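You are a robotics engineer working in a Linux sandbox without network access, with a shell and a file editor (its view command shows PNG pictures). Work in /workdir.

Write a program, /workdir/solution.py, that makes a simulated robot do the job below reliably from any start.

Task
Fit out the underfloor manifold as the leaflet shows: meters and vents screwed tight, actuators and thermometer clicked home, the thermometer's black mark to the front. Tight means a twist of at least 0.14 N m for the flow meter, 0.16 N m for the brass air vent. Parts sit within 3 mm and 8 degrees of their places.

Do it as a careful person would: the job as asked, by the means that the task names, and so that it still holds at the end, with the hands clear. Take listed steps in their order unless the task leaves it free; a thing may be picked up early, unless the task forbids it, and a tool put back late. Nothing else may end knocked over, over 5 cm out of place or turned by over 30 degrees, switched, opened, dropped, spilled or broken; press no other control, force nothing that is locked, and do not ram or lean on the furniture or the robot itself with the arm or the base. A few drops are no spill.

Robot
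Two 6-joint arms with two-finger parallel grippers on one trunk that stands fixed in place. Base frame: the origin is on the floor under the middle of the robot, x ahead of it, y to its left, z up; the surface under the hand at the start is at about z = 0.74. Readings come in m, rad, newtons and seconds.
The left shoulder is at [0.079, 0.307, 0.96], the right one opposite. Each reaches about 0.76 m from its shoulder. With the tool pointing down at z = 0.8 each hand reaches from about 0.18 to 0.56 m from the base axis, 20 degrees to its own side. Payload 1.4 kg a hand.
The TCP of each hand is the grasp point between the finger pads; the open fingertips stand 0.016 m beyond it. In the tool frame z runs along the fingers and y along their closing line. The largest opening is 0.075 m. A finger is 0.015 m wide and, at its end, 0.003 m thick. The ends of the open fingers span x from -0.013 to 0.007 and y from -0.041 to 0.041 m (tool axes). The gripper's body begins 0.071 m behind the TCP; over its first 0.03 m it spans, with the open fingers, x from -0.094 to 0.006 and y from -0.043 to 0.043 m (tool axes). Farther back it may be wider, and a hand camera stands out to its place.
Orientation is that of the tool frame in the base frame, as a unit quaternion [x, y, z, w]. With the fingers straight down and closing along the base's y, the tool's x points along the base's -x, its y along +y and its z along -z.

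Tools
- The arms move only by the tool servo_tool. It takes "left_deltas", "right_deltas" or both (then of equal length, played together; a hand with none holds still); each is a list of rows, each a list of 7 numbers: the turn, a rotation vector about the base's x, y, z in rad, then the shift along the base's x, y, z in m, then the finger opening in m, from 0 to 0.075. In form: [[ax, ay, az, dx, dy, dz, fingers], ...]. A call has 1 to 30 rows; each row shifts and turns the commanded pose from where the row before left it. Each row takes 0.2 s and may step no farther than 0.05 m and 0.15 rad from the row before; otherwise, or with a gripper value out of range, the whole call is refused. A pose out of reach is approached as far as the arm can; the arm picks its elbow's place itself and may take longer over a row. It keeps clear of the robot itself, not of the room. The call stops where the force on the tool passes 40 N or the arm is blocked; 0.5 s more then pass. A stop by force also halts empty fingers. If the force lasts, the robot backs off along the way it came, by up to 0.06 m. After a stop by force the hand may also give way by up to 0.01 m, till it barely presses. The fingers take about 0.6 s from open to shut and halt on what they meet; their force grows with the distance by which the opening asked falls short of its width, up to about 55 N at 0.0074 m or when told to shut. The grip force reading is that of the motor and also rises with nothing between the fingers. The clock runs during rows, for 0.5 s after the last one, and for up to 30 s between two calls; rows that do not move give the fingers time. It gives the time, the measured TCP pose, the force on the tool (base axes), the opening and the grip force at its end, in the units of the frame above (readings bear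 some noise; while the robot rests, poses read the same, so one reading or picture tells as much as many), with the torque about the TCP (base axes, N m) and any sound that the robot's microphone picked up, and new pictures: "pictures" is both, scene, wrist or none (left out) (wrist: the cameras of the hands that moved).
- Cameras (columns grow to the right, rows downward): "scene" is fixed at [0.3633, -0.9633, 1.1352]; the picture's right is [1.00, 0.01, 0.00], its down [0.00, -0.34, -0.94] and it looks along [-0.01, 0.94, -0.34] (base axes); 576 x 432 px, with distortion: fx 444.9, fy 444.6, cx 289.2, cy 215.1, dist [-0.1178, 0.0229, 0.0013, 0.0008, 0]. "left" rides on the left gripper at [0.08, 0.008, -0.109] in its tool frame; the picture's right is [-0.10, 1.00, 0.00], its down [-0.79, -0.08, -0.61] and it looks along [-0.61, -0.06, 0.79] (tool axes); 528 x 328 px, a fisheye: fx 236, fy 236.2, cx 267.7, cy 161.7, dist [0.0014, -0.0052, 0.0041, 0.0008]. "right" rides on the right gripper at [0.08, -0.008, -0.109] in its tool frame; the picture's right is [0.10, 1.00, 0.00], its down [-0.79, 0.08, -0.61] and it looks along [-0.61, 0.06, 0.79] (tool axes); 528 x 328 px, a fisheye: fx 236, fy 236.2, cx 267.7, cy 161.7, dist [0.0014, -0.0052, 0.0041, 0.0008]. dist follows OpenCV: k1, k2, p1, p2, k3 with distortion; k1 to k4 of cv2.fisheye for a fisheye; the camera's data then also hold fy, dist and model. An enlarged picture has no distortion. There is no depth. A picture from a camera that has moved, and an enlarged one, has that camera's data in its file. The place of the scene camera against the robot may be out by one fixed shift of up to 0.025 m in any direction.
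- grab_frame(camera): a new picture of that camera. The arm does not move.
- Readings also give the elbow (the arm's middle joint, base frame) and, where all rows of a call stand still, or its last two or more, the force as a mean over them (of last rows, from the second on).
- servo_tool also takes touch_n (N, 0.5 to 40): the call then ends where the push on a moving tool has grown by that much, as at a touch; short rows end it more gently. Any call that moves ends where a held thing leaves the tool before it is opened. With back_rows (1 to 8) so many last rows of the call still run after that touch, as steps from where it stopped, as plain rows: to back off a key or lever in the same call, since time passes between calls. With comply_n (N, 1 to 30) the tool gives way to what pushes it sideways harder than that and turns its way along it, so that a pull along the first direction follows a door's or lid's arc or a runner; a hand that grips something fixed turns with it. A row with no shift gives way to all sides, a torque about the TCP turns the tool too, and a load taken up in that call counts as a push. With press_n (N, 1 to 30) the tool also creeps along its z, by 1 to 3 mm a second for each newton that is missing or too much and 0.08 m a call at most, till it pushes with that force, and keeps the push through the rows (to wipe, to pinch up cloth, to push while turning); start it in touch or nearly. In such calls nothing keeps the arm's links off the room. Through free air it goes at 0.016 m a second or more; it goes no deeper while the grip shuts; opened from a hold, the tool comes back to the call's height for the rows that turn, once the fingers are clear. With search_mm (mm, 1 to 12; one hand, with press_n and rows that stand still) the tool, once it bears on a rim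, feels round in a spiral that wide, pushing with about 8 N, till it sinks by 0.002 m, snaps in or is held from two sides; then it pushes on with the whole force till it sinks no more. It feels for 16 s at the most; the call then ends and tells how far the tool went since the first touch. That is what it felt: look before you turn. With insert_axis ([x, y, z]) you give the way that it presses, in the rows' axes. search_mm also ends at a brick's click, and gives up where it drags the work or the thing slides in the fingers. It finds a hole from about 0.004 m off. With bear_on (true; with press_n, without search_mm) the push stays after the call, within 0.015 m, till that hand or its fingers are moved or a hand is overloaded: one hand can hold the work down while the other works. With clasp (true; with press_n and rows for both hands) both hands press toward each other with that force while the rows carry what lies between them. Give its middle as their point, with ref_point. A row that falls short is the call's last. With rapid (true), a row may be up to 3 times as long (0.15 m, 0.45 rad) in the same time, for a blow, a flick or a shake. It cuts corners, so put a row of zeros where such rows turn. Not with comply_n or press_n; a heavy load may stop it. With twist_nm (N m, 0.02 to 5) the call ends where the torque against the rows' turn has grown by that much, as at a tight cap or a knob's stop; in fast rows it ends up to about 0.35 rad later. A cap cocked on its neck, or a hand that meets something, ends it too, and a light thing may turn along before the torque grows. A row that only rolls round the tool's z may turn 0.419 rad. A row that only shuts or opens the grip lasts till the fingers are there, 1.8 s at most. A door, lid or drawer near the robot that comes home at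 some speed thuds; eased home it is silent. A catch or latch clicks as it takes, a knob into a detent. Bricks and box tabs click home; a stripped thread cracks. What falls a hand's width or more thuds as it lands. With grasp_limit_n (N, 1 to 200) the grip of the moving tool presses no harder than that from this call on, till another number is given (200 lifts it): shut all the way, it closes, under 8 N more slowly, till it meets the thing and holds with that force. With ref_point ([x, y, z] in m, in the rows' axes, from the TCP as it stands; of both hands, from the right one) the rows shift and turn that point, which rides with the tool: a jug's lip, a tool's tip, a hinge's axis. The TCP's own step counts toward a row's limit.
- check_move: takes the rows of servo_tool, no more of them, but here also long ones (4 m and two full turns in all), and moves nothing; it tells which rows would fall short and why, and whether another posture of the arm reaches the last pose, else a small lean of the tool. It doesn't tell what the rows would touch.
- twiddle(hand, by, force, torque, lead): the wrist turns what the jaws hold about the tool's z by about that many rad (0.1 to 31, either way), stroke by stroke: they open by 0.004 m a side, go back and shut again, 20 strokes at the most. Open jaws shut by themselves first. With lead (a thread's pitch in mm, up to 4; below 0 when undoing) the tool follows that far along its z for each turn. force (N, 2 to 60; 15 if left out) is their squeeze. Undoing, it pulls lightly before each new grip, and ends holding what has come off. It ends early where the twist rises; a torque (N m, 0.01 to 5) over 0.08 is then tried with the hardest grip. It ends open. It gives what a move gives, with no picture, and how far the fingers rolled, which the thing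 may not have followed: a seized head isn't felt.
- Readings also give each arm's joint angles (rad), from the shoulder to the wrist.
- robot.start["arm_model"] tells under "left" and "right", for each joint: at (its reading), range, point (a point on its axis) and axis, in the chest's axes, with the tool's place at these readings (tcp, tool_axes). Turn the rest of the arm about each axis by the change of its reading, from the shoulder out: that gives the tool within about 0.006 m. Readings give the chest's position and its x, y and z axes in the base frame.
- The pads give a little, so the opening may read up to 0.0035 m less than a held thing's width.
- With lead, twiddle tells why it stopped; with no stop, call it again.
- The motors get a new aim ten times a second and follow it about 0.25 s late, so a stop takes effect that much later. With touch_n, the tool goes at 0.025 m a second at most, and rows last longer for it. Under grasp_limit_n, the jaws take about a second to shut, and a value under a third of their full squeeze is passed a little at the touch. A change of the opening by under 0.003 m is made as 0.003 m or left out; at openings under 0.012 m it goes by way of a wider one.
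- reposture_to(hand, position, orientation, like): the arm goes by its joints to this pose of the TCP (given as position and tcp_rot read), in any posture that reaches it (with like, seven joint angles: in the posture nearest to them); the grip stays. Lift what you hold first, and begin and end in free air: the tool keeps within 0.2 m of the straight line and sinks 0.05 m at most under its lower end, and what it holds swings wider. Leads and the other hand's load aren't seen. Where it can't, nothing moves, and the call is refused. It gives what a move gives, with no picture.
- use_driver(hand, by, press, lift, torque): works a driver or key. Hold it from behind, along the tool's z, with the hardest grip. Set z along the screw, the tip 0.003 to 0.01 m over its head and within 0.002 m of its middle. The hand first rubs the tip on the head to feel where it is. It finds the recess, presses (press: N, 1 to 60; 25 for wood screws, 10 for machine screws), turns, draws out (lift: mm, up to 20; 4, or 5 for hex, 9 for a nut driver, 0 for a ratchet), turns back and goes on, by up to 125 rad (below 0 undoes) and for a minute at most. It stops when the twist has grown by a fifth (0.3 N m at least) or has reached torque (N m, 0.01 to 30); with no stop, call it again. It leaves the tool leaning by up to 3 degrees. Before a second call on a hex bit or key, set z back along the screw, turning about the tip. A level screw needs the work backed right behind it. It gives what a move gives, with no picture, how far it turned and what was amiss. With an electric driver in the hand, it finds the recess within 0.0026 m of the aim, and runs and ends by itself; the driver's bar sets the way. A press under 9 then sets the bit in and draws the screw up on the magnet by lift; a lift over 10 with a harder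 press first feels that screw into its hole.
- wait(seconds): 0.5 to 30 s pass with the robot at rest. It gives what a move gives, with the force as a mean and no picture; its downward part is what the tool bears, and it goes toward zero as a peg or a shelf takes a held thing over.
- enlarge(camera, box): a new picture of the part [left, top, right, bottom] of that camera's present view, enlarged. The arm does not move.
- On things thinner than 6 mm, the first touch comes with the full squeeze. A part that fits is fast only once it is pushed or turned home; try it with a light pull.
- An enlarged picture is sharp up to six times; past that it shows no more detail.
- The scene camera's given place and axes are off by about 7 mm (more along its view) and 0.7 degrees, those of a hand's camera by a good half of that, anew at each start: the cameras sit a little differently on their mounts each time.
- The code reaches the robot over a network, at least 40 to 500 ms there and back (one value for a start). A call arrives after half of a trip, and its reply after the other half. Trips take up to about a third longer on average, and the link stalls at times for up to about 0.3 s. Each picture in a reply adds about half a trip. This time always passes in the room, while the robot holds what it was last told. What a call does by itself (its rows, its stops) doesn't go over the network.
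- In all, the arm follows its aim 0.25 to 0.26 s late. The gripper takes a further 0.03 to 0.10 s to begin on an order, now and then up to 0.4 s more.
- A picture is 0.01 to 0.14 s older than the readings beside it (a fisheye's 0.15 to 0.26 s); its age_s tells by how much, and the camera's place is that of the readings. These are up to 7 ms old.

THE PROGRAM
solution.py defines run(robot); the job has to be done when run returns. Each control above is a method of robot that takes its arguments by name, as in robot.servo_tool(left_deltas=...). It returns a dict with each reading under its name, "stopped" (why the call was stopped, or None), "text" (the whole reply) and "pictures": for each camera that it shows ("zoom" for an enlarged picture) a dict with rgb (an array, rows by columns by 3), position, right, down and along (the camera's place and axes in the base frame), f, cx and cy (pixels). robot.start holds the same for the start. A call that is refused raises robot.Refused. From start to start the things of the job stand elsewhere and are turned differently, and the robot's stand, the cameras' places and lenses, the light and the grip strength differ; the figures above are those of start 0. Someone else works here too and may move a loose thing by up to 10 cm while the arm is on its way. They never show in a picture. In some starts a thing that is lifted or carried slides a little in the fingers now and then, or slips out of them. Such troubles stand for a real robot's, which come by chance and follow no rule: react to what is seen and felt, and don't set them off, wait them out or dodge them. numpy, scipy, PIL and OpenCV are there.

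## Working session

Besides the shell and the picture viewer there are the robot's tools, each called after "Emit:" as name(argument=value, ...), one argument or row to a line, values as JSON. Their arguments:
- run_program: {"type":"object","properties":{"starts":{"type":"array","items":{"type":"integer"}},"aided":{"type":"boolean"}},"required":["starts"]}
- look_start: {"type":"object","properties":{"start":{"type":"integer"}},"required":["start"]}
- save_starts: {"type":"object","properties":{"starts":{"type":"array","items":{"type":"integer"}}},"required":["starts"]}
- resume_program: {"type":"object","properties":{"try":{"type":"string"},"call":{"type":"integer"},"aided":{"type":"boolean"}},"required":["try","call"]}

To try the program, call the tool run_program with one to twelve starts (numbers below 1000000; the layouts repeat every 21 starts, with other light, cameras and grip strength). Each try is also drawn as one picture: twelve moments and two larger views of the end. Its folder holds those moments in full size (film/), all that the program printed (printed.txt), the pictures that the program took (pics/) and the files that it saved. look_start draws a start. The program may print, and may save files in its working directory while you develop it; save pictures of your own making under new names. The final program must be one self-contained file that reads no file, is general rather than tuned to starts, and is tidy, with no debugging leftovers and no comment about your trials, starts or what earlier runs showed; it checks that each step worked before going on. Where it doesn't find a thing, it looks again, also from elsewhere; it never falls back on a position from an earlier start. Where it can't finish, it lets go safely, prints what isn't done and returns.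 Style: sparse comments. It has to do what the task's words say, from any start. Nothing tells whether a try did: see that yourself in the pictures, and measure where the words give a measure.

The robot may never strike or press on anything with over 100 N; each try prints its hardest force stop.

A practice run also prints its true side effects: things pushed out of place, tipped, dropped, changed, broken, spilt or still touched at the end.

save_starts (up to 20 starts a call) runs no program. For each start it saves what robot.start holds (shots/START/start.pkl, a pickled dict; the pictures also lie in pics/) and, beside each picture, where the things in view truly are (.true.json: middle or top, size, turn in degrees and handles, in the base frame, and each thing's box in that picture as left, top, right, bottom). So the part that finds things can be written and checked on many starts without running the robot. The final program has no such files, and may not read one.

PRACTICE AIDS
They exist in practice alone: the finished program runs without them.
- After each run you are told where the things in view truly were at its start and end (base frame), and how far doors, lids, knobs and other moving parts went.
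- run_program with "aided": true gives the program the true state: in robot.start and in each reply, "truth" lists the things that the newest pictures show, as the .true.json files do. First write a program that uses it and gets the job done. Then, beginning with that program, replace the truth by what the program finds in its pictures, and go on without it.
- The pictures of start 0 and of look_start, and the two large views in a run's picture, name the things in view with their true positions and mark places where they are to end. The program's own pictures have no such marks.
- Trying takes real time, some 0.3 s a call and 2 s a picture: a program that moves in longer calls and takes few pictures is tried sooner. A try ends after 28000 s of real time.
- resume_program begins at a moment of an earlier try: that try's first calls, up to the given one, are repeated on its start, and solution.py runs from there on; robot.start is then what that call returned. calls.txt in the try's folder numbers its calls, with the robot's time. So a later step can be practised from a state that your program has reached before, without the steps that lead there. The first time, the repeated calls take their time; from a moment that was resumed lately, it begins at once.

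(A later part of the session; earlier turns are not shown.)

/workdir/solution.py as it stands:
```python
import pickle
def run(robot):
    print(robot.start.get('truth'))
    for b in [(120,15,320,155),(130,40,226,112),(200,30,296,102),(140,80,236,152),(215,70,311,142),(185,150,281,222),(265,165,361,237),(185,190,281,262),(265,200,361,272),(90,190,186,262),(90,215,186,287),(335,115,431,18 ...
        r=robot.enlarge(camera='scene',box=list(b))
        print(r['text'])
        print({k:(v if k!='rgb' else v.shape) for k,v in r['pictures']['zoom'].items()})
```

```bash
cd /workdir; head -c 1500 runs/003_start4/printed.txt; echo; cat runs/003_start4/calls.txt | head -5; python3 - <<'E'
import json,pickle,numpy as np
np.set_printoptions(precision=3,suppress=True,linewidth=200)
for i in range(20):
    T={}
    for c in ['scene','left','right']:
        j=json.load(open(f'shots/{i}/pics/000_{c}.true.json'))
        for t in j['things']: T[(t['name'],tuple(t['centre']))]=t
    s=pickle.load(open(f'shots/{i}/start.pkl','rb'))
    out=f'{i} '
    by={}
    for (n,c),t in T.items(): by.setdefault(n,[]).append(t)
    m=by['underfloor manifold'][0]
    print(i,'M',m['centre'],m['yaw'],'th',by['dial thermometer'][0]['centre'][:2],by['dial thermometer'][0]['yaw'],'cam',s['pictures']['scene']['position'], [ (k,len(v)) for k,v in by.items() if k not in('underfloor manifold','dial thermometer','flow meter','brass air vent','red locking collar','grey adapter ring')])
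    print('    C',[t['centre'][:2] for t in by['red locking collar']],'R',[t['centre'][:2] for t in by['grey adapter ring']])
    for k,v in by.items():
        if 'act' in k: print('    A',[(t['centre'],t['size'],t['yaw'],t['tilt']) for t in v])
E
```

```text
[{'name': 'underfloor manifold', 'centre': [0.502, 0.047, 0.8], 'size': [0.42, 0.19, 0.12], 'yaw': -107.0, 'tilt': 0, 'foot_top_z': [0.74, 0.86]}, {'name': 'red locking collar', 'centre': [0.296, -0.041, 0.749], 'size': [0.027, 0.026, 0.018], 'yaw': 143.0, 'tilt': 0, 'foot_top_z': [0.74, 0.758]}, {'name': 'red locking collar', 'centre': [0.304, 0.227, 0.749], 'size': [0.027, 0.026, 0.018], 'yaw': -140.0, 'tilt': 0, 'foot_top_z': [0.74, 0.758]}, {'name': 'red locking collar', 'centre': [0.297, 0.105, 0.749], 'size': [0.027, 0.026, 0.018], 'yaw': -174.0, 'tilt': 0, 'foot_top_z': [0.74, 0.758]}, {'name': 'red locking collar', 'centre': [0.439, -0.31, 0.749], 'size': [0.027, 0.026, 0.018], 'yaw': 94.0, 'tilt': 0, 'foot_top_z': [0.74, 0.758]}, {'name': 'grey adapter ring', 'centre': [0.293, -0.112, 0.747], 'size': [0.036, 0.034, 0.015], 'yaw': 65.0, 'tilt': 0, 'foot_top_z': [0.74, 0.755]}, {'name': 'grey adapter ring', 'centre': [0.283, 0.024, 0.747], 'size': [0.036, 0.034, 0.015], 'yaw': -63.0, 'tilt': 0, 'foot_top_z': [0.74, 0.755]}, {'name': 'grey adapter ring', 'centre': [0.306, -0.364, 0.747], 'size': [0.036, 0.034, 0.015], 'yaw': -78.0, 'tilt': 0, 'foot_top_z': [0.74, 0.755]}, {'name': 'grey adapter ring', 'centre': [0.455, -0.413, 0.747], 'size': [0.036, 0.034, 0.015], 'yaw': 12.0, 'tilt': 0, 'foot_top_z': [0.74, 0.755]}, {'name': 'flow meter', 'centre': [0.396, 0.471, 0.787], 'size': [0.024, 0.024, 0.066], 'yaw': -87.0, 'tilt': 0, 'foot_top_z': [0.754, 0.82]}, {'name': 'fl
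1 0.2 s enlarge
2 0.7 s enlarge
3 1.2 s enlarge
4 1.7 s enlarge
5 2.2 s enlarge
0 M [0.518, -0.005, 0.8] -91.0 th [0.569, 0.402] -85.0 cam [ 0.363 -0.963  1.135] []
    C [[0.36, 0.054], [0.674, -0.023], [0.355, -0.237], [0.33, -0.387]] R [[0.283, -0.278], [0.493, -0.352], [0.365, -0.17], [0.41, -0.475]]
1 M [0.541, 0.026, 0.8] -92.0 th [0.545, 0.45] -74.0 cam [ 0.006 -1.187  1.172] []
    C [[0.349, 0.094], [0.384, 0.001], [0.327, -0.051], [0.355, 0.15]] R [[0.47, -0.397], [0.403, -0.138], [0.607, -0.403], [0.413, -0.236]]
2 M [0.572, 0.009, 0.8] -91.0 th [0.545, 0.367] -96.0 cam [ 0.321 -1.004  1.171] [('white actuator', 1)]
    C [[0.346, -0.181], [0.343, 0.079], [0.356, -0.064]] R [[0.586, -0.414], [0.414, -0.119], [0.407, 0.056], [0.414, -0.479]]
    A [([0.569, -0.271, 0.759], [0.04, 0.04, 0.051], 82.0, 93)]
3 M [0.494, 0.077, 0.8] -94.0 th [0.405, 0.517] -55.0 cam [ 0.061 -0.796  1.196] []
    C [[0.262, 0.199], [0.289, -0.091], [0.316, 0.072], [0.336, 0.21]] R [[0.312, -0.39], [0.327, -0.032], [0.464, -0.312], [0.568, -0.387]]
4 M [0.502, 0.047, 0.8] -107.0 th [0.538, 0.443] -87.0 cam [0.212 0.032 1.846] []
    C [[0.296, -0.041], [0.304, 0.227], [0.297, 0.105], [0.439, -0.31]] R [[0.293, -0.112], [0.283, 0.024], [0.306, -0.364], [0.455, -0.413]]
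5 M [0.505, -0.01, 0.8] -88.0 th [0.591, 0.361] -79.0 cam [ 0.073 -0.814  1.177] [('white actuator', 1)]
    C [[0.355, 0.065], [0.299, 0.112], [0.321, -0.065]] R [[0.692, -0.282], [0.52, -0.423], [0.384, -0.384], [0.367, -0.321]]
    A [([0.516, -0.301, 0.759], [0.04, 0.04, 0.051], -102.0, 93)]
6 M [0.455, 0.118, 0.8] -91.0 th [0.486, 0.514] -77.0 cam [0.047 1.021 1.105] [('white actuator', 1)]
    C [[0.267, 0.138], [0.591, 0.139], [0.249, -0.053], [0.3, -0.109]] R [[0.224, 0.052], [0.294, -0.17], [0.656, -0.353]]
    A [([0.443, -0.154, 0.765], [0.04, 0.04, 0.051], -96.0, 0)]
7 M [0.562, 0.028, 0.8] -90.0 th [0.572, 0.439] -61.0 cam [0.234 0.854 1.257] []
    C [[0.384, 0.217], [0.713, 0.058], [0.325, -0.166], [0.339, 0.088]] R [[0.463, -0.401], [0.552, -0.384], [0.373, -0.065], [0.443, -0.324]]
8 M [0.549, 0.058, 0.8] -96.0 th [0.588, 0.43] -81.0 cam [0.264 0.904 1.087] []
    C [[0.309, -0.099], [0.312, 0.075], [0.382, -0.368], [0.498, -0.2]] R [[0.358, -0.316], [0.618, -0.38], [0.667, -0.277], [0.474, -0.354]]
9 M [0.61, 0.0, 0.8] -90.0 th [0.634, 0.36] -82.0 cam [ 0.196 -1.089  1.373] []
    C [[0.454, 0.098], [0.749, -0.115], [0.407, 0.289], [0.395, -0.19]] R [[0.408, -0.059], [0.496, -0.369], [0.463, -0.161], [0.424, -0.259]]
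10 M [0.484, -0.044, 0.8] -77.0 th [0.545, 0.354] -85.0 cam [ 0.017 -1.294  1.314] []
    C [[0.303, 0.16], [0.298, 0.009], [0.306, -0.246], [0.358, -0.536]] R [[0.476, -0.434], [0.54, -0.564], [0.377, -0.407], [0.305, -0.155]]
11 M [0.549, 0.007, 0.8] -97.0 th [0.544, 0.394] -97.0 cam [-0.315 -1.498  1.476] []
    C [[0.295, 0.024], [0.292, 0.152], [0.342, -0.051], [0.347, 0.142]] R [[0.367, 0.012], [0.389, -0.184], [0.658, -0.445], [0.309, -0.416]]
12 M [0.537, 0.111, 0.8] -84.0 th [0.553, 0.522] -65.0 cam [0.079 0.898 1.271] []
    C [[0.327, 0.255], [0.346, 0.08], [0.353, -0.271], [0.281, 0.032]] R [[0.601, -0.268], [0.461, -0.335], [0.376, 0.191], [0.349, -0.039]]
13 M [0.517, 0.009, 0.8] -93.0 th [0.562, 0.373] -84.0 cam [ 0.088 -1.252  1.152] []
    C [[0.302, 0.227], [0.655, -0.101], [0.303, -0.082], [0.363, -0.13]] R [[0.31, -0.277], [0.334, -0.337], [0.372, -0.004], [0.421, -0.449]]
14 M [0.532, 0.117, 0.8] -89.0 th [0.487, 0.462] -85.0 cam [ 0.087 -1.168  1.219] []
    C [[0.336, 0.155], [0.332, -0.032], [0.392, 0.082], [0.402, -0.042]] R [[0.736, -0.251], [0.69, -0.175], [0.391, -0.233], [0.474, -0.369]]
15 M [0.515, 0.02, 0.8] -89.0 th [0.516, 0.393] -83.0 cam [ 0.251 -0.931  1.19 ] []
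    C [[0.324, 0.137], [0.318, -0.13], [0.287, 0.016], [0.354, -0.302]] R [[0.378, -0.452], [0.355, -0.199], [0.558, -0.457], [0.304, -0.38]]
16 M [0.505, 0.123, 0.8] -90.0 th [0.465, 0.509] -77.0 cam [0.273 0.963 1.299] []
    C [[0.646, 0.177], [0.648, 0.038], [0.379, -0.188], [0.299, -0.044]] R [[0.333, 0.228], [0.628, -0.25], [0.335, -0.32], [0.359, -0.122]]
17 M [0.502, 0.016, 0.8] -89.0 th [0.498, 0.399] -73.0 cam [ 0.162 -0.874  1.12 ] [('white actuator', 1)]
    C [[0.336, 0.086], [0.296, 0.202], [0.324, -0.197]] R [[0.323, -0.078], [0.353, -0.309], [0.29, -0.282], [0.353, -0.394]]
    A [([0.509, -0.276, 0.759], [0.04, 0.04, 0.051], 77.0, 93)]
18 M [0.417, 0.025, 0.8] -87.0 th [0.488, 0.464] -70.0 cam [-0.116  1.189  1.275] []
    C [[0.275, 0.329], [0.608, 0.078], [0.247, 0.053], [0.266, 0.124]] R [[0.564, -0.395], [0.718, -0.191], [0.249, -0.193], [0.643, -0.181]]
19 M [0.49, 0.131, 0.8] -87.0 th [0.594, 0.506] -121.0 cam [-0.142  1.685  1.461] []
    C [[0.336, 0.113], [0.659, 0.186], [0.305, 0.328], [0.307, 0.015]] R [[0.387, -0.319], [0.666, -0.122], [0.572, -0.322], [0.336, -0.124]]
```

```bash
cd /workdir; mkdir -p dev; cat > dev/kin0.py <<'E'
import numpy as np, pickle
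from scipy.spatial.transform import Rotation as Ro
np.set_printoptions(precision=4,suppress=True,linewidth=200)
def fk(m,q):
    R=np.eye(3);t=np.zeros(3);P=[];A=[]
    for i in range(7):
        p=np.array(m['point'][i]);a=np.array(m['axis'][i])
        P.append(R@p+t);A.append(R@a)
        if i==2: continue
        Ri=Ro.from_rotvec(a/np.linalg.norm(a)*(q[i]-m['at'][i])).as_matrix()
        t=R@(p-Ri@p)+t;R=R@Ri
    return R@np.array(m['tcp'])+t,R@np.array(m['tool_axes']).T,np.array(P),np.array(A)
for i in [0,4,9]:
  s=pickle.load(open(f'shots/{i}/start.pkl','rb'))
  for h in ['left','right']:
    m=s['arm_model'][h]
    p,R,P,A=fk(m,[0,0,0,np.pi/2,np.pi/2,np.pi/2,0])
    print(i,h,p,R.ravel());print(np.c_[P,A])
    pic=s['pictures'][h]
    Rt=Ro.from_quat(s[h+'_tcp_rot']).as_matrix()
    print(Rt.T@(pic['position']-s[h+'_position']),Rt.T@pic['right'],Rt.T@pic['down'],Rt.T@pic['along'],pic['f'],pic['cx'],pic['cy'])
for i in range(20):
  s=pickle.load(open(f'shots/{i}/start.pkl','rb'))
  for h in ['left']:
    pic=s['pictures'][h]
    Rt=np.array(s['arm_model'][h]['tool_axes']).T
    print(Rt.T@(pic['position']-s[h+'_position']),Rt.T@pic['right'],Rt.T@pic['down'],Rt.T@pic['along'],pic['f'],pic['cx'],pic['cy'],pic['rgb'].shape,s['pictures']['scene']['f'],s['chest position'])
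E
python3 dev/kin0.py
```

```text
0 left [0.281  0.3    0.0838] [-1.     -0.0002 -0.     -0.0001  1.      0.      0.0001  0.     -1.    ]
[[ 0.06    0.3    -0.0409  0.      0.     -1.    ]
 [ 0.08    0.3     0.     -0.      1.      0.    ]
 [ 0.08    0.3     0.      0.      0.      0.    ]
 [ 0.08    0.3     0.264  -0.      1.     -0.    ]
 [ 0.325   0.3     0.324  -0.      1.     -0.    ]
 [ 0.3645  0.3     0.25    1.      0.     -0.0001]
 [ 0.325   0.3001  0.2147  0.     -0.      1.    ]]
[ 0.0805  0.0071 -0.1097] [-0.0959  0.9954  0.0024] [-0.7873 -0.0744 -0.6119] [-0.609  -0.0605  0.7909] 236.0 267.7 161.7
0 right [ 0.281  -0.3     0.0837] [-1.      0.0001 -0.0001  0.0001  1.     -0.0001  0.     -0.     -1.    ]
[[ 0.06   -0.3    -0.0409  0.      0.      1.    ]
 [ 0.08   -0.3     0.      0.0001  1.      0.    ]
 [ 0.08   -0.3     0.      0.      0.      0.    ]
 [ 0.08   -0.3     0.264   0.0001  1.      0.    ]
 [ 0.325  -0.3     0.324   0.0001  1.      0.    ]
 [ 0.3645 -0.3001  0.25   -1.      0.0001  0.0001]
 [ 0.325  -0.3     0.2147 -0.0001 -0.0001 -1.    ]]
[ 0.0807 -0.0061 -0.1089] [0.0981 0.9952 0.0006] [-0.7874  0.0779 -0.6115] [-0.6086  0.0596  0.7913] 236.0 267.7 161.7
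4 left [0.281  0.3    0.0838] [-1.      0.      0.0001  0.0001  1.     -0.0001 -0.0002 -0.     -1.    ]
[[ 0.06    0.3    -0.0409  0.      0.     -1.    ]
 [ 0.08    0.3     0.     -0.      1.0001  0.    ]
 [ 0.08    0.3     0.      0.      0.      0.    ]
 [ 0.08    0.3     0.264  -0.      1.0001 -0.    ]
 [ 0.325   0.3     0.324  -0.      1.0001  0.    ]
 [ 0.3644  0.3     0.2501  1.      0.      0.0002]
 [ 0.325   0.3     0.2147 -0.0001  0.0001  1.    ]]
[ 0.0799  0.0072 -0.1092] [-0.0965  0.9954  0.0002] [-0.788  -0.0762 -0.6109] [-0.608  -0.0591  0.7917] 236.0 267.7 161.7
4 right [ 0.281  -0.3     0.0836] [-1.     -0.0001 -0.0001 -0.0001  1.      0.0001  0.0001 -0.     -1.    ]
[[ 0.06   -0.3    -0.0409  0.      0.      1.    ]
 [ 0.08   -0.3     0.      0.      1.      0.    ]
 [ 0.08   -0.3     0.      0.      0.      0.    ]
 [ 0.08   -0.3     0.264   0.      1.      0.    ]
 [ 0.325  -0.2999  0.324   0.      1.      0.    ]
 [ 0.3645 -0.3     0.25   -1.      0.      0.0001]
 [ 0.325  -0.3     0.2147 -0.0001  0.0001 -1.    ]]
[ 0.0806 -0.0065 -0.1093] [ 0.0992  0.9951 -0.0022] [-0.7874  0.0773 -0.6116] [-0.6084  0.0624  0.7912] 236.0 267.7 161.7
9 left [0.281  0.3001 0.0837] [-1.      0.0001 -0.0001  0.      1.      0.      0.      0.     -1.    ]
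[[ 0.06    0.3    -0.0409  0.      0.     -1.    ]
 [ 0.08    0.3     0.     -0.      1.0001  0.    ]
 [ 0.08    0.3     0.      0.      0.      0.    ]
 [ 0.08    0.2999  0.264  -0.      1.0001 -0.    ]
 [ 0.325   0.3     0.324  -0.      1.0001 -0.    ]
 [ 0.3645  0.3     0.2501  1.     -0.     -0.    ]
 [ 0.325   0.3     0.2147  0.0001 -0.      1.    ]]
[ 0.0805  0.0071 -0.1097] [-0.0967  0.9953  0.0018] [-0.7862 -0.0753 -0.6132] [-0.6104 -0.0608  0.7898] 236.0 267.7 161.7
9 right [ 0.281  -0.3     0.0837] [-1.     -0.0001  0.0001 -0.0001  1.      0.     -0.0001  0.0001 -1.    ]
[[ 0.06   -0.3    -0.0409  0.      0.      1.    ]
 [ 0.08   -0.3     0.     -0.      1.      0.    ]
 [ 0.08   -0.3     0.      0.      0.      0.    ]
 [ 0.08   -0.3     0.264  -0.      1.      0.    ]
 [ 0.325  -0.2999  0.324  -0.      1.      0.    ]
 [ 0.3645 -0.3     0.2501 -0.9999 -0.     -0.0001]
 [ 0.325  -0.3     0.2147  0.0001  0.     -1.    ]]
[ 0.0805 -0.006  -0.1093] [0.0979 0.9953 0.0004] [-0.7871  0.0777 -0.6119] [-0.609   0.0595  0.791 ] 236.0 267.7 161.7
[ 0.0806  0.0071 -0.1097] [-0.0975  0.9952  0.0009] [-0.7871 -0.0766 -0.612 ] [-0.6091 -0.0604  0.7909] 236.0 267.7 161.7 (328, 528, 3) 444.9 [0.0, -0.0, 0.96]
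[ 0.0803  0.007  -0.1096] [-0.0969  0.9953 -0.0007] [-0.7869 -0.0769 -0.6122] [-0.6095 -0.0587  0.7907] 236.0 267.7 161.7 (328, 528, 3) 521.9 [-0.0002, -0.0, 0.9601]
[ 0.0804  0.0069 -0.1099] [-0.0966  0.9953 -0.0004] [-0.7871 -0.0765 -0.6121] [-0.6092 -0.0589  0.7907] 236.0 267.7 161.7 (328, 528, 3) 483.8 [-0.0001, 0.0001, 0.9601]
[ 0.0806  0.0071 -0.1098] [-0.0982  0.9951 -0.0002] [-0.7874 -0.0779 -0.6115] [-0.6087 -0.06    0.7912] 236.0 267.7 161.7 (328, 528, 3) 463.9 [-0.0001, -0.0001, 0.9599]
[ 0.0801  0.0071 -0.1091] [-0.0967  0.9954 -0.0004] [-0.7872 -0.0768 -0.612 ] [-0.609  -0.0589  0.791 ] 236.0 267.7 161.7 (328, 528, 3) 427.9 [0.0002, -0.0002, 0.9599]
[ 0.0805  0.0071 -0.1097] [-0.0974  0.9952  0.0001] [-0.7873 -0.0771 -0.6118] [-0.6088 -0.0597  0.791 ] 236.0 267.7 161.7 (328, 528, 3) 483.6 [0.0, 0.0, 0.9601]
[ 0.0804  0.0071 -0.1098] [-0.0981  0.9952 -0.0004] [-0.7868 -0.078  -0.6123] [-0.6092 -0.0598  0.7908] 236.0 267.7 161.7 (328, 528, 3) 521.9 [0.0001, -0.0003, 0.9599]
[ 0.0802  0.0071 -0.1097] [-0.0972  0.9953  0.0006] [-0.7869 -0.0765 -0.6124] [-0.6096 -0.06    0.7905] 236.0 267.7 161.7 (328, 528, 3) 454.2 [-0.0001, 0.0, 0.96]
[ 0.0806  0.0071 -0.1093] [-0.0985  0.995  -0.0004] [-0.7871 -0.0783 -0.6119] [-0.609  -0.0599  0.791 ] 236.0 267.7 161.7 (328, 528, 3) 518.1 [0.0001, -0.0001, 0.9601]
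[ 0.0804  0.0069 -0.1097] [-0.0966  0.9953  0.0004] [-0.7865 -0.076  -0.6128] [-0.61   -0.0596  0.7901] 236.0 267.7 161.7 (328, 528, 3) 521.9 [-0.0, 0.0001, 0.96]
[ 0.0804  0.0069 -0.1094] [-0.0953  0.9954  0.0006] [-0.7863 -0.0749 -0.6133] [-0.6104 -0.059   0.7899] 236.0 267.7 161.7 (328, 528, 3) 521.9 [-0.0001, 0.0, 0.9601]
[ 0.0804  0.0068 -0.1095] [-0.099   0.9951 -0.0001] [-0.7874 -0.0784 -0.6116] [-0.6085 -0.0605  0.7912] 236.0 267.7 161.7 (328, 528, 3) 521.9 [-0.0001, 0.0, 0.9601]
[ 0.08    0.007  -0.1097] [-0.0966  0.9953  0.0011] [-0.7867 -0.0756 -0.6128] [-0.6097 -0.06    0.7903] 236.0 267.7 161.7 (328, 528, 3) 482.5 [0.0002, -0.0, 0.9601]
[ 0.0806  0.0072 -0.1096] [-0.0979  0.9952 -0.0008] [-0.7864 -0.0777 -0.6128] [-0.6099 -0.0595  0.7903] 236.0 267.7 161.7 (328, 528, 3) 521.9 [0.0, -0.0001, 0.9601]
[ 0.0804  0.0072 -0.1095] [-0.0981  0.9952  0.0002] [-0.7877 -0.0775 -0.6111] [-0.6081 -0.0601  0.7916] 236.0 267.7 161.7 (328, 528, 3) 521.9 [-0.0001, -0.0001, 0.96]
[ 0.0802  0.0072 -0.1099] [-0.0971  0.9952 -0.0005] [-0.7868 -0.0771 -0.6123] [-0.6095 -0.059   0.7906] 236.0 267.7 161.7 (328, 528, 3) 458.1 [0.0, -0.0, 0.9601]
[ 0.0804  0.0069 -0.1096] [-0.0963  0.9954  0.0018] [-0.7863 -0.0748 -0.6133] [-0.6103 -0.0605  0.7899] 236.0 267.7 161.7 (328, 528, 3) 468.0 [0.0003, 0.0, 0.9599]
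[ 0.0803  0.0069 -0.1097] [-0.0978  0.9952 -0.0009] [-0.7876 -0.0779 -0.6114] [-0.6083 -0.0592  0.7914] 236.0 267.7 161.7 (328, 528, 3) 460.5 [0.0001, 0.0001, 0.9602]
[ 0.0804  0.007  -0.11  ] [-0.0983  0.9952 -0.0019] [-0.7864 -0.0787 -0.6126] [-0.6098 -0.0587  0.7904] 236.0 267.7 161.7 (328, 528, 3) 521.9 [0.0, 0.0, 0.9598]
[ 0.0804  0.0069 -0.11  ] [-0.0978  0.9952  0.0002] [-0.7871 -0.0771 -0.612 ] [-0.6091 -0.0599  0.7909] 236.0 267.7 161.7 (328, 528, 3) 521.9 [-0.0002, -0.0002, 0.9599]
```

```bash
cd /workdir; cat > dev/base0.py <<'E'
import numpy as np, cv2, pickle, os, time
from scipy.spatial.transform import Rotation as Ro
np.set_printoptions(precision=4,suppress=True,linewidth=200)
DOWN=np.diag([-1.,1,-1])
SIDE={'left':1,'right':-1}
def rv(v): return Ro.from_rotvec(v).as_matrix()
def lg(R): return Ro.from_matrix(R).as_rotvec()
def rz(a): return rv([0,0,a])
def ry(a): return rv([0,a,0])
def rx(a): return rv([a,0,0])
def ori(yaw,tilt=0): return rz(yaw)@ry(-tilt)@DOWN
LO=np.array([-2.5,-1.53589,0.03491,-1.53589,-1.53589,-2.05949]);HI=np.array([2.5,2.05949,3.05433,1.53589,1.53589,2.05949])
L1,L2,B=0.264,np.hypot(.245,.06),np.arctan2(.06,.245)
def ik(h,p,R):
    w=p-0.1663*R[:,2]-0.044*R[:,0]-[0.06,0.3*SIDE[h],0.96]
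    q1=np.arctan2(w[1],w[0]);Ra=rz(-q1)@R;z=Ra[:,2]
    pit=np.arctan2(z[0],z[2])%(2*np.pi);q5=np.arcsin(np.clip(z[1],-1,1))
    r=np.hypot(w[0],w[1])-.02-.074*np.sin(pit);u=w[2]-.074*np.cos(pit)
    c=(r*r+u*u-L1*L1-L2*L2)/(2*L1*L2)
    if abs(c)>1: return None
    e=np.arccos(c);q2=np.arctan2(r,u)-np.arctan2(L2*np.sin(e),L1+L2*np.cos(e));q3=e+B
    Rr=(ry(pit)@rx(-q5)).T@Ra
    return np.array([q1,q2,q3,pit-q2-q3,q5,np.arctan2(Rr[1,0],Rr[0,0])])
def fk(h,q,full=False):
    R=rz(q[0]);p0=np.array([.06,.3*SIDE[h],.96]);p1=p0+R@[.02,0,0];ay=R[:,1]
    R=R@ry(q[1]);p2=p1+R@[0,0,L1];R=R@ry(q[2]);p3=p2+R@[-.06,0,.245]
    R=R@ry(q[3]);p4=p3+R@[0,0,.074];a5=-R[:,0];R=R@rx(-q[4])@rz(q[5]);p=p4+R@[.044,0,.1663]
    if full: return p,R,np.array([p0,p1,p2,p3,p4,p4]),np.array([[0,0,1],ay,ay,ay,a5,R[:,2]])
    return p,R
def joints(h,r):
    q=r[h+'_joint angles'];s=SIDE[h]
    return np.array([-s*q[0],q[1],q[3],q[4],s*(q[5]-np.pi/2),-s*q[6]])
def margin(h,p,R):
    q=ik(h,np.array(p,float),R)
    return -1 if q is None else min((q-LO).min(),(HI-q).min())
class Bot:
    def __init__(s,robot):
        s.robot=robot;s.r=dict(robot.start);s.log=[('start',None,robot.start)];s.gap={h:s.r[h+'_finger_gap'] for h in SIDE}
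        s.gap={h:min(.075,g) for h,g in s.gap.items()}
        s.cmd={h:s.pose(h) for h in SIDE}
    def call(s,name,tag='',**k):
        t=time.time();r=getattr(s.robot,name)(**k);s.r.update(r);s.log.append((tag or name,k,dict(s.r,pictures=r.get('pictures',{}))));s.dt=time.time()-t;return r
    def pose(s,h): return np.array(s.r[h+'_position']),Ro.from_quat(s.r[h+'_tcp_rot']).as_matrix()
    def show(s,h,tag=''):
        p,R=s.pose(h);r=s.r
        print(tag,h[0],'t%.1f'%r['time_s'],p,'e',np.round(1e3*(p-s.cmd[h][0]),1),np.round(np.degrees(lg(R@s.cmd[h][1].T)),1),'F',r[h+'_contact_force'],'T',r[h+'_torque'],'g',r[h+'_finger_gap'],r[h+'_finger_force'],r['stopped'] or '','dt%.1f'%s.dt)
    def go(s,h,p,R=None,gap=None,step=.03,rest=1,tag='',**k):
        p0,R0=s.cmd[h];p=np.array(p,float);R=R0 if R is None else R
        if gap is not None: s.gap[h]=gap
        w=lg(R@R0.T);d=p-p0;n=int(max(1,np.ceil(max(np.linalg.norm(w)/.13,np.linalg.norm(d)/step))))
        rows=[[*map(float,w/n),*map(float,d/n),s.gap[h]]]*n+[[0,0,0,0,0,0,s.gap[h]]]*rest
        while rows:
            r=s.call('servo_tool',tag=tag,**{h+'_deltas':rows[:30]},**k);rows=rows[30:]
        s.cmd[h]=(p,R);s.show(h,tag);return r
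    def rel(s,h,d,**k): return s.go(h,s.cmd[h][0]+d,**k)
    def save(s): pickle.dump(s.log,open('log.pkl','wb'))
E
cat > dev/t.py <<'E'
exec(open('dev/base0.py').read())
s=pickle.load(open('shots/0/start.pkl','rb'))
for h in SIDE:
    q=joints(h,s);p,R=fk(h,q);print(q,p,s[h+'_position'],Ro.from_matrix(R).as_quat(),ik(h,p,R))
# reach by tilt,z,yaw
for z in [.75,.80,.86,.90,.94,.98]:
  for tilt in [-20,0,5,10,20,30,40,50]:
    o=[]
    for yaw in [0,30,60,90,110]:
        rs=[r for r in np.arange(.1,.8,.005) if margin('left',[.06+r,.3,z],ori(np.radians(yaw),np.radians(tilt)))>0.0]
        o.append('%.3f-%.3f'%(min(rs),max(rs)) if rs else '-')
    print(z,tilt,o)
E
python3 dev/t.py
```

```text
[0.347  0.101  1.702  1.346  0.0072 0.337 ] [0.295  0.4017 0.9848] [0.2951, 0.4019, 0.9847] [-0.005   1.      0.0022 -0.0047] [0.347  0.101  1.702  1.346  0.0072 0.337 ]
[0.176  0.098  1.578  1.459  0.0048 0.168 ] [ 0.3086 -0.2475  1.0161] [0.3086, -0.2473, 1.0164] [-0.004   1.      0.0029  0.0028] [0.176  0.098  1.578  1.459  0.0048 0.168 ]
0.75 -20 ['0.100-0.405', '0.100-0.420', '0.100-0.460', '0.100-0.520', '0.100-0.565']
0.75 0 ['0.100-0.490', '0.100-0.495', '0.100-0.510', '0.100-0.530', '0.110-0.545']
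0.75 5 ['0.100-0.510', '0.100-0.515', '0.100-0.520', '0.100-0.530', '0.105-0.540']
0.75 10 ['0.100-0.530', '0.100-0.530', '0.100-0.530', '0.100-0.535', '0.100-0.535']
0.75 20 ['0.140-0.575', '0.135-0.570', '0.115-0.555', '0.100-0.530', '0.125-0.515']
0.75 30 ['0.185-0.615', '0.170-0.605', '0.125-0.570', '0.100-0.525', '-']
0.75 40 ['0.230-0.655', '0.205-0.640', '0.100-0.590', '0.180-0.520', '-']
0.75 50 ['0.260-0.690', '0.230-0.670', '0.125-0.605', '0.290-0.510', '-']
0.8 -20 ['0.100-0.395', '0.100-0.410', '0.100-0.455', '0.100-0.515', '0.100-0.560']
0.8 0 ['0.100-0.485', '0.100-0.490', '0.100-0.505', '0.100-0.525', '0.100-0.540']
0.8 5 ['0.100-0.505', '0.100-0.505', '0.100-0.515', '0.100-0.525', '0.100-0.535']
0.8 10 ['0.100-0.525', '0.100-0.525', '0.100-0.525', '0.100-0.525', '0.100-0.525']
0.8 20 ['0.100-0.570', '0.100-0.565', '0.100-0.545', '0.100-0.525', '0.125-0.510']
0.8 30 ['0.150-0.610', '0.130-0.600', '0.100-0.565', '0.100-0.520', '-']
0.8 40 ['0.210-0.650', '0.175-0.635', '0.100-0.585', '0.180-0.515', '-']
0.8 50 ['0.260-0.690', '0.220-0.670', '0.125-0.605', '0.290-0.500', '-']
0.86 -20 ['0.100-0.365', '0.100-0.380', '0.100-0.430', '0.100-0.505', '0.100-0.550']
0.86 0 ['0.100-0.470', '0.100-0.475', '0.100-0.490', '0.100-0.510', '0.100-0.525']
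0.86 5 ['0.100-0.490', '0.100-0.495', '0.100-0.500', '0.100-0.510', '0.100-0.520']
0.86 10 ['0.100-0.510', '0.100-0.510', '0.100-0.510', '0.100-0.510', '0.100-0.510']
0.86 20 ['0.100-0.555', '0.100-0.550', '0.100-0.535', '0.100-0.510', '0.125-0.485']
0.86 30 ['0.100-0.600', '0.100-0.585', '0.100-0.555', '0.100-0.505', '-']
0.86 40 ['0.110-0.640', '0.100-0.625', '0.100-0.575', '0.180-0.495', '-']
0.86 50 ['0.155-0.680', '0.100-0.660', '0.125-0.595', '0.290-0.475', '-']
0.9 -20 ['0.100-0.330', '0.100-0.350', '0.100-0.405', '0.100-0.485', '0.100-0.540']
0.9 0 ['0.100-0.450', '0.100-0.455', '0.100-0.470', '0.100-0.495', '0.100-0.510']
0.9 5 ['0.100-0.475', '0.100-0.480', '0.100-0.485', '0.100-0.495', '0.100-0.500']
0.9 10 ['0.100-0.500', '0.100-0.500', '0.100-0.495', '0.100-0.495', '0.100-0.485']
0.9 20 ['0.100-0.540', '0.100-0.535', '0.100-0.520', '0.100-0.490', '0.125-0.460']
0.9 30 ['0.100-0.585', '0.100-0.575', '0.100-0.540', '0.100-0.485', '-']
0.9 40 ['0.100-0.630', '0.100-0.615', '0.100-0.560', '0.180-0.470', '-']
0.9 50 ['0.135-0.675', '0.100-0.650', '0.125-0.585', '0.290-0.445', '-']
0.94 -20 ['0.100-0.280', '0.100-0.300', '0.100-0.365', '0.100-0.460', '0.100-0.520']
0.94 0 ['0.100-0.425', '0.100-0.430', '0.100-0.445', '0.100-0.465', '0.100-0.480']
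0.94 5 ['0.100-0.455', '0.100-0.455', '0.100-0.460', '0.100-0.465', '0.100-0.470']
0.94 10 ['0.100-0.480', '0.100-0.480', '0.100-0.475', '0.100-0.465', '0.100-0.455']
0.94 20 ['0.100-0.525', '0.100-0.520', '0.100-0.500', '0.100-0.460', '0.125-0.415']
0.94 30 ['0.100-0.570', '0.100-0.560', '0.100-0.525', '0.105-0.450', '-']
0.94 40 ['0.100-0.615', '0.100-0.600', '0.105-0.545', '0.180-0.435', '-']
0.94 50 ['0.110-0.660', '0.115-0.640', '0.125-0.570', '0.290-0.395', '-']
0.98 -20 ['-', '0.140-0.180', '0.115-0.295', '0.115-0.420', '0.115-0.490']
0.98 0 ['0.100-0.380', '0.100-0.385', '0.100-0.400', '0.100-0.425', '0.115-0.440']
0.98 5 ['0.100-0.420', '0.100-0.420', '0.100-0.420', '0.100-0.425', '0.120-0.420']
0.98 10 ['0.100-0.450', '0.100-0.450', '0.100-0.440', '0.105-0.420', '0.135-0.400']
0.98 20 ['0.100-0.505', '0.100-0.500', '0.100-0.475', '0.130-0.415', '0.175-0.345']
0.98 30 ['0.100-0.550', '0.100-0.540', '0.110-0.500', '0.160-0.400', '-']
0.98 40 ['0.100-0.600', '0.100-0.580', '0.130-0.525', '0.215-0.365', '-']
0.98 50 ['0.100-0.645', '0.120-0.625', '0.155-0.550', '-', '-']
```

```bash
cd /workdir; cat > dev/e1.py <<'E'
def run(robot):
    print(os.getcwd(),os.listdir('.'),os.cpu_count())
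    t=time.time();a=np.random.rand(1000,1000);(a@a);[cv2.GaussianBlur(a,(0,0),3) for i in range(20)];print(time.time()-t)
    b=Bot(robot);h='left';D=np.radians
    r=b.rel(h,[0,0,0]);print(r['text'],r.keys())
    b.rel(h,[0,0,0])
    b.go(h,[.33,.15,.98],ori(D(-25),D(0)),pictures='wrist')
    for i in range(3): b.rel(h,[0,0,0])
    for ax in range(3):
        for sg in (1,-1):
            for i in range(5): b.rel(h,np.eye(3)[ax]*.001*sg)
    for box in [(0,0,528,328),(132,82,396,246),(180,60,356,170)]:
        r=b.call('enlarge',camera=h,box=list(box));print(r['text'],b.dt,{k:(v if k!='rgb' else v.shape) for k,v in r['pictures']['zoom'].items()})
    for g in (.04,.02,0.):
        b.rel(h,[0,0,0],gap=g,rest=3,pictures='wrist')
        r=b.call('enlarge',camera=h,box=[180,60,356,170])
    b.go(h,[.40,.12,.96],ori(D(-25),D(0)),gap=.075,pictures='wrist')
    b.go(h,[.45,.05,.94],ori(D(-25),D(10)),pictures='wrist')
    b.go(h,[.52,.0,.94],ori(D(-30),D(30)),pictures='both')
    b.go(h,[.40,.1,.94],ori(D(30),D(0)),pictures='both')
    b.go(h,[.40,.1,.94],ori(D(-90),D(0)),pictures='both')
    b.go(h,[.30,.3,1.0],ori(D(0),D(0)),pictures='wrist')
    b.save()
E
cat dev/base0.py dev/e1.py > solution.py
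```

```text
(no output)
```

Emit:
run_program(
  starts=[0],
  aided=true,
)

```text
start 0: the program ran to its end; ended at 57 s after 51 calls; force stops 0; side effects: none; picture: runs/004_start0/film.png
truly, at the start (base frame, m): underfloor manifold middle [0.518, -0.005, 0.8], turned -91.0 degrees; red locking collar middle [0.36, 0.054, 0.749], turned -32.0 degrees; red locking collar middle [0.674, -0.023, 0.749], turned -51.0 degrees; red locking collar middle [0.355, -0.237, 0.749], turned 21.0 degrees; red locking collar middle [0.33, -0.387, 0.749], turned -42.0 degrees; grey adapter ring middle [0.283, -0.278, 0.747], turned 73.0 degrees; grey adapter ring middle [0.493, -0.352, 0.747], turned 143.0 degrees; grey adapter ring middle [0.365, -0.17, 0.747], turned 162.0 degrees; grey adapter ring middle [0.41, -0.475, 0.747], turned 49.0 degrees; flow meter middle [0.426, 0.425, 0.787], turned -85.0 degrees; flow meter middle [0.486, 0.43, 0.787], turned -85.0 degrees; flow meter middle [0.431, 0.371, 0.787], turned -85.0 degrees; flow meter middle [0.491, 0.376, 0.787], turned -85.0 degrees; brass air vent middle [0.441, 0.313, 0.784], turned -85.0 degrees; brass air vent middle [0.51, 0.319, 0.784], turned -85.0 degrees; dial thermometer middle [0.569, 0.402, 0.761], turned -85.0 degrees
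truly, at the end (base frame, m): underfloor manifold middle [0.518, -0.005, 0.8], turned -91.0 degrees; red locking collar middle [0.36, 0.054, 0.749], turned -32.0 degrees; red locking collar middle [0.674, -0.023, 0.749], turned -51.0 degrees; red locking collar middle [0.355, -0.237, 0.749], turned 21.0 degrees; red locking collar middle [0.33, -0.387, 0.749], turned -42.0 degrees; grey adapter ring middle [0.283, -0.278, 0.747], turned 73.0 degrees; grey adapter ring middle [0.493, -0.352, 0.747], turned 143.0 degrees; grey adapter ring middle [0.365, -0.17, 0.747], turned 162.0 degrees; grey adapter ring middle [0.41, -0.475, 0.747], turned 49.0 degrees; flow meter middle [0.426, 0.425, 0.787], turned -85.0 degrees; flow meter middle [0.486, 0.43, 0.787], turned -85.0 degrees; flow meter middle [0.431, 0.371, 0.787], turned -85.0 degrees; flow meter middle [0.491, 0.376, 0.787], turned -85.0 degrees; brass air vent middle [0.441, 0.313, 0.784], turned -85.0 degrees; brass air vent middle [0.51, 0.319, 0.784], turned -85.0 degrees; dial thermometer middle [0.569, 0.402, 0.761], turned -85.0 degrees
6
 l t35.5 [0.3307 0.1495 0.9837] e [ 0.7 -0.5  1.7] [-0.2 -0.2 -0.2] F [-0.2, -0.3, -0.1] T [-0.01, 0.03, 0.0] g 0.0752 0.1  dt0.8
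 l t36.4 [0.33   0.1503 0.9824] e [0.  0.3 1.4] [-0.1  0.  -0.2] F [0.6, 0.2, 0.1] T [0.02, 0.0, 0.01] g 0.0752 0.0  dt0.6
 l t37.4 [0.3287 0.15   0.9812] e [-1.3  0.   1.2] [ 0.   0.2 -0.3] F [0.6, -0.1, 0.7] T [0.01, 0.02, -0.01] g 0.0752 0.1  dt0.6
0.52 times; it has an f, cx and cy of its own 0.6340980529785156 {'position': array([0.2596, 0.1905, 1.0911]), 'right': array([ 0.513 ,  0.8584, -0.0023]), 'down': array([ 0.681 , -0.4053,  0.6099]), 'along': array([ 0.5226, -0.3144, -0.7925]), 'f': 123.1, 'cx': 263.8, 'cy': 263.8, 'age_s': 0.183, 'rgb': (528, 528, 3)}
1.70 times; it has an f, cx and cy of its own 0.6024961471557617 {'position': array([0.2596, 0.1905, 1.0911]), 'right': array([ 0.513 ,  0.8584, -0.0023]), 'down': array([ 0.681 , -0.4053,  0.6099]), 'along': array([ 0.5226, -0.3145, -0.7925]), 'f': 400.4, 'cx': 273.3, 'cy': 258.8, 'age_s': 0.193, 'rgb': (528, 528, 3)}
2.67 times; it has an f, cx and cy of its own 0.5861694812774658 {'position': array([0.2596, 0.1905, 1.0911]), 'right': array([ 0.513 ,  0.8584, -0.0023]), 'down': array([ 0.681 , -0.4053,  0.6099]), 'along': array([ 0.5226, -0.3145, -0.7925]), 'f': 630.0, 'cx': 262.8, 'cy': 404.8, 'age_s': 0.193, 'rgb': (528, 528, 3)}
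 l t39.3 [0.3289 0.1503 0.9808] e [-1.1  0.3  0.8] [ 0.1  0.3 -0.2] F [-1.6, 0.4, -0.7] T [0.04, 0.03, 0.01] g 0.04 0.1  dt1.4
 l t41.0 [0.329  0.1504 0.9802] e [-1.   0.4  0.2] [ 0.1  0.4 -0.2] F [-1.9, 1.6, -1.0] T [0.01, 0.04, -0.01] g 0.02 0.1  dt1.3
 l t42.7 [0.329  0.1498 0.9804] e [-1.  -0.2  0.4] [ 0.1  0.3 -0.3] F [-0.2, -1.0, 0.9] T [-0.01, 0.04, 0.0] g 0.0 42.1  dt1.1
 l t44.2 [0.4011 0.1176 0.9602] e [ 1.1 -2.4  0.2] [-0.3 -0.3  0.4] F [-1.9, 0.8, -1.3] T [-0.02, -0.02, 0.03] g 0.0752 0.2  dt1.3
 l t45.6 [0.4485 0.0507 0.9415] e [-1.5  0.7  1.5] [-0.4  0.4 -0.4] F [-3.0, 1.9, -0.2] T [-0.04, 0.01, 0.01] g 0.0752 0.1  dt1.4
 l t47.0 [0.5171 0.0003 0.9424] e [-2.9  0.3  2.4] [-0.3  1.1  0.4] F [-3.7, 2.4, -0.9] T [0.01, 0.04, -0.02] g 0.0752 0.0  dt1.5
 l t49.6 [0.4013 0.1007 0.939 ] e [ 1.3  0.7 -1. ] [ 0.1 -0.2 -0.8] F [2.1, -0.5, 0.9] T [0.0, -0.05, -0.02] g 0.0752 0.0  dt2.3
 l t53.9 [0.3989 0.1007 0.9384] e [-1.1  0.7 -1.6] [0.6 0.5 0.6] F [2.6, -0.9, 1.0] T [0.0, -0.01, 0.02] g 0.0752 0.0  dt3.1
 l t57.3 [0.3023 0.3021 0.9986] e [ 2.3  2.1 -1.4] [ 0.1 -0.2 -0.7] F [2.2, 0.2, 0.5] T [0.01, 0.01, 0.0] g 0.0752 0.0  dt2.3
```

```bash
cd /workdir; d=$(ls -d runs/* | tail -1); ls $d $d/pics; head -50 $d/printed.txt | cut -c1-250
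```

```text
runs/004_start0:
calls.txt
film
film.png
log.pkl
pics
printed.txt
solution.py

runs/004_start0/pics:
000_left.json
000_left.png
000_right.json
000_right.png
000_scene.json
000_scene.png
003_left.json
003_left.png
043_zoom.json
043_zoom.png
044_zoom.json
044_zoom.png
045_zoom.json
045_zoom.png
046_left.json
046_left.png
047_zoom.json
047_zoom.png
048_left.json
048_left.png
050_zoom.json
050_zoom.png
051_left.json
051_left.png
052_zoom.json
052_zoom.png
053_left.json
053_left.png
054_left.json
054_left.png
055_left.json
055_left.png
055_scene.json
055_scene.png
056_left.json
056_left.png
056_scene.json
056_scene.png
057_left.json
057_left.png
057_scene.json
057_scene.png
058_left.json
058_left.png
/workdir/runs/004_start0 ['.link', 'solution.py', 'printed.txt', 'pics'] 2
0.6839971542358398
 l t1.7 [0.2949 0.402  0.9846] e [-0.2  0.1 -0.1] [ 0.  -0.   0.1] F [0.2, -0.4, 0.4] T [-0.03, 0.0, -0.01] g 0.0752 0.1  dt0.8
time_s: 1.7
left_position: [0.2949, 0.402, 0.9846]
left_tcp_rot: [-0.005, 1.0, 0.003, -0.005]
left_contact_force: [0.2, -0.4, 0.4]
left_mean force: [0.01, 0.22, -0.1]
left_torque: [-0.03, 0.0, -0.01]
left_finger_gap: 0.0752
left_finger_force: 0.1
left_joint angles: [-0.347, 0.101, 0.0, 1.702, 1.346, 1.58, -0.337]
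left_elbow: [0.1041, 0.3159, 1.223]
right_position: [0.3087, -0.2472, 1.0164]
right_tcp_rot: [-0.004, 1.0, 0.003, 0.003]
right_contact_force: [-0.1, -0.3, 0.4]
right_mean force: [-0.2, 0.08, 0.08]
right_torque: [0.02, 0.01, 0.0]
right_finger_gap: 0.0752
right_finger_force: 0.1
right_joint angles: [0.176, 0.098, 0.0, 1.578, 1.459, 1.566, 0.168]
right_elbow: [0.1049, -0.292, 1.2229]
left joints allow a turn about the tool's z of: [1.745, -2.443]
chest position: [0.0, -0.0, 0.96]
chest axes: [[1.0, 0.0, 0.0], [0.0, 1.0, 0.0], [0.0, 0.0, 1.0]] dict_keys(['stopped', 'text', 'time_s', 'left_position', 'left_tcp_rot', 'left_contact_force', 'left_mean force', 'left_torque', 'left_finger_gap', 'left_finger_force', 'left_joint angle
 l t2.6 [0.2949 0.402  0.9846] e [-0.2  0.1 -0.1] [ 0.  -0.   0.1] F [0.0, 0.5, 0.5] T [-0.02, -0.01, 0.03] g 0.0752 0.1  dt0.5
 l t5.4 [0.3297 0.1507 0.981 ] e [-0.3  0.7  1. ] [-0.4 -0.4 -0.3] F [-2.0, 1.7, -1.1] T [-0.01, 0.01, -0.05] g 0.0752 0.1  dt2.0
 l t6.4 [0.3298 0.151  0.9812] e [-0.2  1.   1.2] [-0.2 -0.3 -0.3] F [-0.6, 1.9, -0.5] T [0.01, -0.05, -0.04] g 0.0752 0.1  dt0.6
 l t7.4 [0.3298 0.151  0.9812] e [-0.2  1.   1.2] [-0.2 -0.3 -0.3] F [-3.0, 1.3, -1.5] T [0.02, -0.03, -0.01] g 0.0752 0.1  dt0.5
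 l t8.4 [0.3298 0.151  0.9812] e [-0.2  1.   1.2] [-0.2 -0.3 -0.3] F [-2.1, 1.1, -1.1] T [0.01, -0.02, 0.0] g 0.0752 0.1  dt0.5
 l t9.3 [0.3312 0.1504 0.9813] e [0.2 0.4 1.3] [-0.2 -0.2 -0.2] F [-1.7, 0.4, -0.2] T [-0.02, -0.03, 0.0] g 0.0752 0.1  dt0.5
 l t10.3 [0.3322 0.1499 0.9816] e [ 0.2 -0.1  1.6] [-0.2 -0.2 -0.2] F [-2.0, 1.6, -1.5] T [0.0, 0.01, -0.01] g 0.0752 0.0  dt0.5
 l t11.3 [0.3325 0.1496 0.9808] e [-0.5 -0.4  0.8] [-0.1 -0.1 -0.3] F [-1.7, 0.8, -1.5] T [0.03, 0.0, -0.04] g 0.0752 0.0  dt0.5
 l t12.2 [0.3338 0.1495 0.9801] e [-0.2 -0.5  0.1] [-0.2 -0.2 -0.2] F [-2.0, 0.9, -1.6] T [-0.04, -0.02, -0.02] g 0.0752 0.0  dt0.8
 l t13.2 [0.3352 0.1492 0.9805] e [ 0.2 -0.8  0.5] [-0.2 -0.2 -0.1] F [-1.9, 0.9, -1.0] T [-0.02, 0.0, -0.01] g 0.0752 0.0  dt0.5
 l t14.2 [0.335  0.1491 0.9806] e [ 1.  -0.9  0.6] [-0.2 -0.2 -0.2] F [-0.4, 0.4, 1.4] T [0.0, -0.01, -0.01] g 0.0752 0.0  dt0.5
 l t15.2 [0.335  0.1491 0.9806] e [ 2.  -0.9  0.6] [-0.2 -0.2 -0.2] F [-0.5, 0.0, -0.5] T [-0.02, -0.04, 0.02] g 0.0752 0.1  dt0.5
 l t16.1 [0.3329 0.149  0.9796] e [ 0.9 -1.  -0.4] [-0.1  0.  -0.3] F [2.7, -1.1, 0.8] T [-0.01, 0.0, 0.0] g 0.0752 0.1  dt0.5
 l t17.1 [0.3319 0.1494 0.9797] e [ 0.9 -0.6 -0.3] [-0.1  0.1 -0.3] F [1.3, -0.9, 0.6] T [0.0, -0.02, -0.04] g 0.0752 0.0  dt0.5
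 l t18.1 [0.3305 0.149  0.9795] e [ 0.5 -1.  -0.5] [-0.1  0.1 -0.3] F [1.9, -1.3, 0.4] T [-0.05, 0.0, -0.03] g 0.0752 0.1  dt0.7
 l t19.0 [0.3298 0.1503 0.9796] e [-0.2 -0.7 -0.4] [ 0.   0.2 -0.2] F [0.5, -0.3, 0.5] T [0.04, 0.0, 0.0] g 0.0752 0.1  dt0.6
 l t20.0 [0.3299 0.151  0.9798] e [-0.1 -1.  -0.2] [ 0.   0.2 -0.1] F [1.9, -0.9, 1.2] T [-0.03, 0.0, -0.01] g 0.0752 0.1  dt0.5
 l t21.0 [0.3295 0.1515 0.9797] e [-0.5 -1.5 -0.3] [0.1 0.3 0. ] F [1.5, -1.2, 0.6] T [-0.03, -0.01, 0.01] g 0.0752 0.0  dt0.5
 l t21.9 [0.329  0.1528 0.9797] e [-1.  -1.2 -0.3] [0.1 0.3 0. ] F [2.2, -0.9, 1.7] T [-0.02, 0.05, 0.04] g 0.0752 0.1  dt0.5
 l t22.9 [0.3293 0.1537 0.9799] e [-0.7 -1.3 -0.1] [0.1 0.3 0.3] F [1.4, -1.0, 1.0] T [0.0, -0.04, 0.0] g 0.0752 0.1  dt0.5
 l t23.9 [0.3292 0.1534 0.9798] e [-0.8 -0.6 -0.2] [0.1 0.3 0.2] F [0.1, 0.2, -0.2] T [0.0, 0.01, -0.02] g 0.0752 0.0  dt0.7
 l t24.9 [0.3292 0.1524 0.9799] e [-0.8 -0.6 -0.1] [0.1 0.3 0. ] F [-0.7, 0.6, -1.5] T [-0.01, 0.02, 0.01] g 0.0752 0.0  dt0.5
 l t25.8 [0.329  0.152  0.9797] e [-1.   0.  -0.3] [0.1 0.3 0. ] F [-1.2, 0.7, -1.3] T [0.03, 0.03, -0.05] g 0.0752 0.1  dt0.5
 l t26.8 [0.3285 0.1514 0.9797] e [-1.5  0.4 -0.3] [ 0.1  0.3 -0.1] F [-0.1, 0.9, -0.7] T [0.03, 0.02, -0.02] g 0.0752 0.0  dt0.5
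 l t27.7 [0.3284 0.1503 0.98  ] e [-1.6  0.3  0. ] [-0.1  0.2 -0.3] F [-1.3, 0.4, -0.2] T [-0.01, 0.05, -0.01] g 0.0752 0.1  dt0.5
```

```bash
cd /workdir; cat > dev/mont.py <<'E'
import sys,glob
from PIL import Image, ImageDraw
def mont(files,out,cols=3,scale=1.0):
    ims=[Image.open(f) if isinstance(f,str) else Image.fromarray(f) for f in files]
    ims=[i.convert('RGB').resize((int(i.width*scale),int(i.height*scale)),Image.LANCZOS) for i in ims]
    rows=[ims[i:i+cols] for i in range(0,len(ims),cols)]
    W=Image.new('RGB',(max(sum(i.width for i in r) for r in rows),sum(max(i.height for i in r) for r in rows)))
    y=0;k=0
    for r in rows:
        x=0
        for i in r:
            W.paste(i,(x,y))
            if isinstance(files[k],str): ImageDraw.Draw(W).text((x+2,y+2),files[k].split('/')[-1],fill=(255,255,0))
            x+=i.width;k+=1
        y+=max(i.height for i in r)
    W.save(out)
if __name__=='__main__':
    mont(sys.argv[3:],'/workdir/pics/m.png',int(sys.argv[1]),float(sys.argv[2]))
E
cd runs/004_start0/pics; python3 /workdir/dev/mont.py 3 1 003_left.png 053_left.png 054_left.png 055_left.png 056_left.png 057_left.png 045_zoom.png 050_zoom.png 052_zoom.png 055_scene.png 056_scene.png 057_scene.png
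```

```text
(no output)
```

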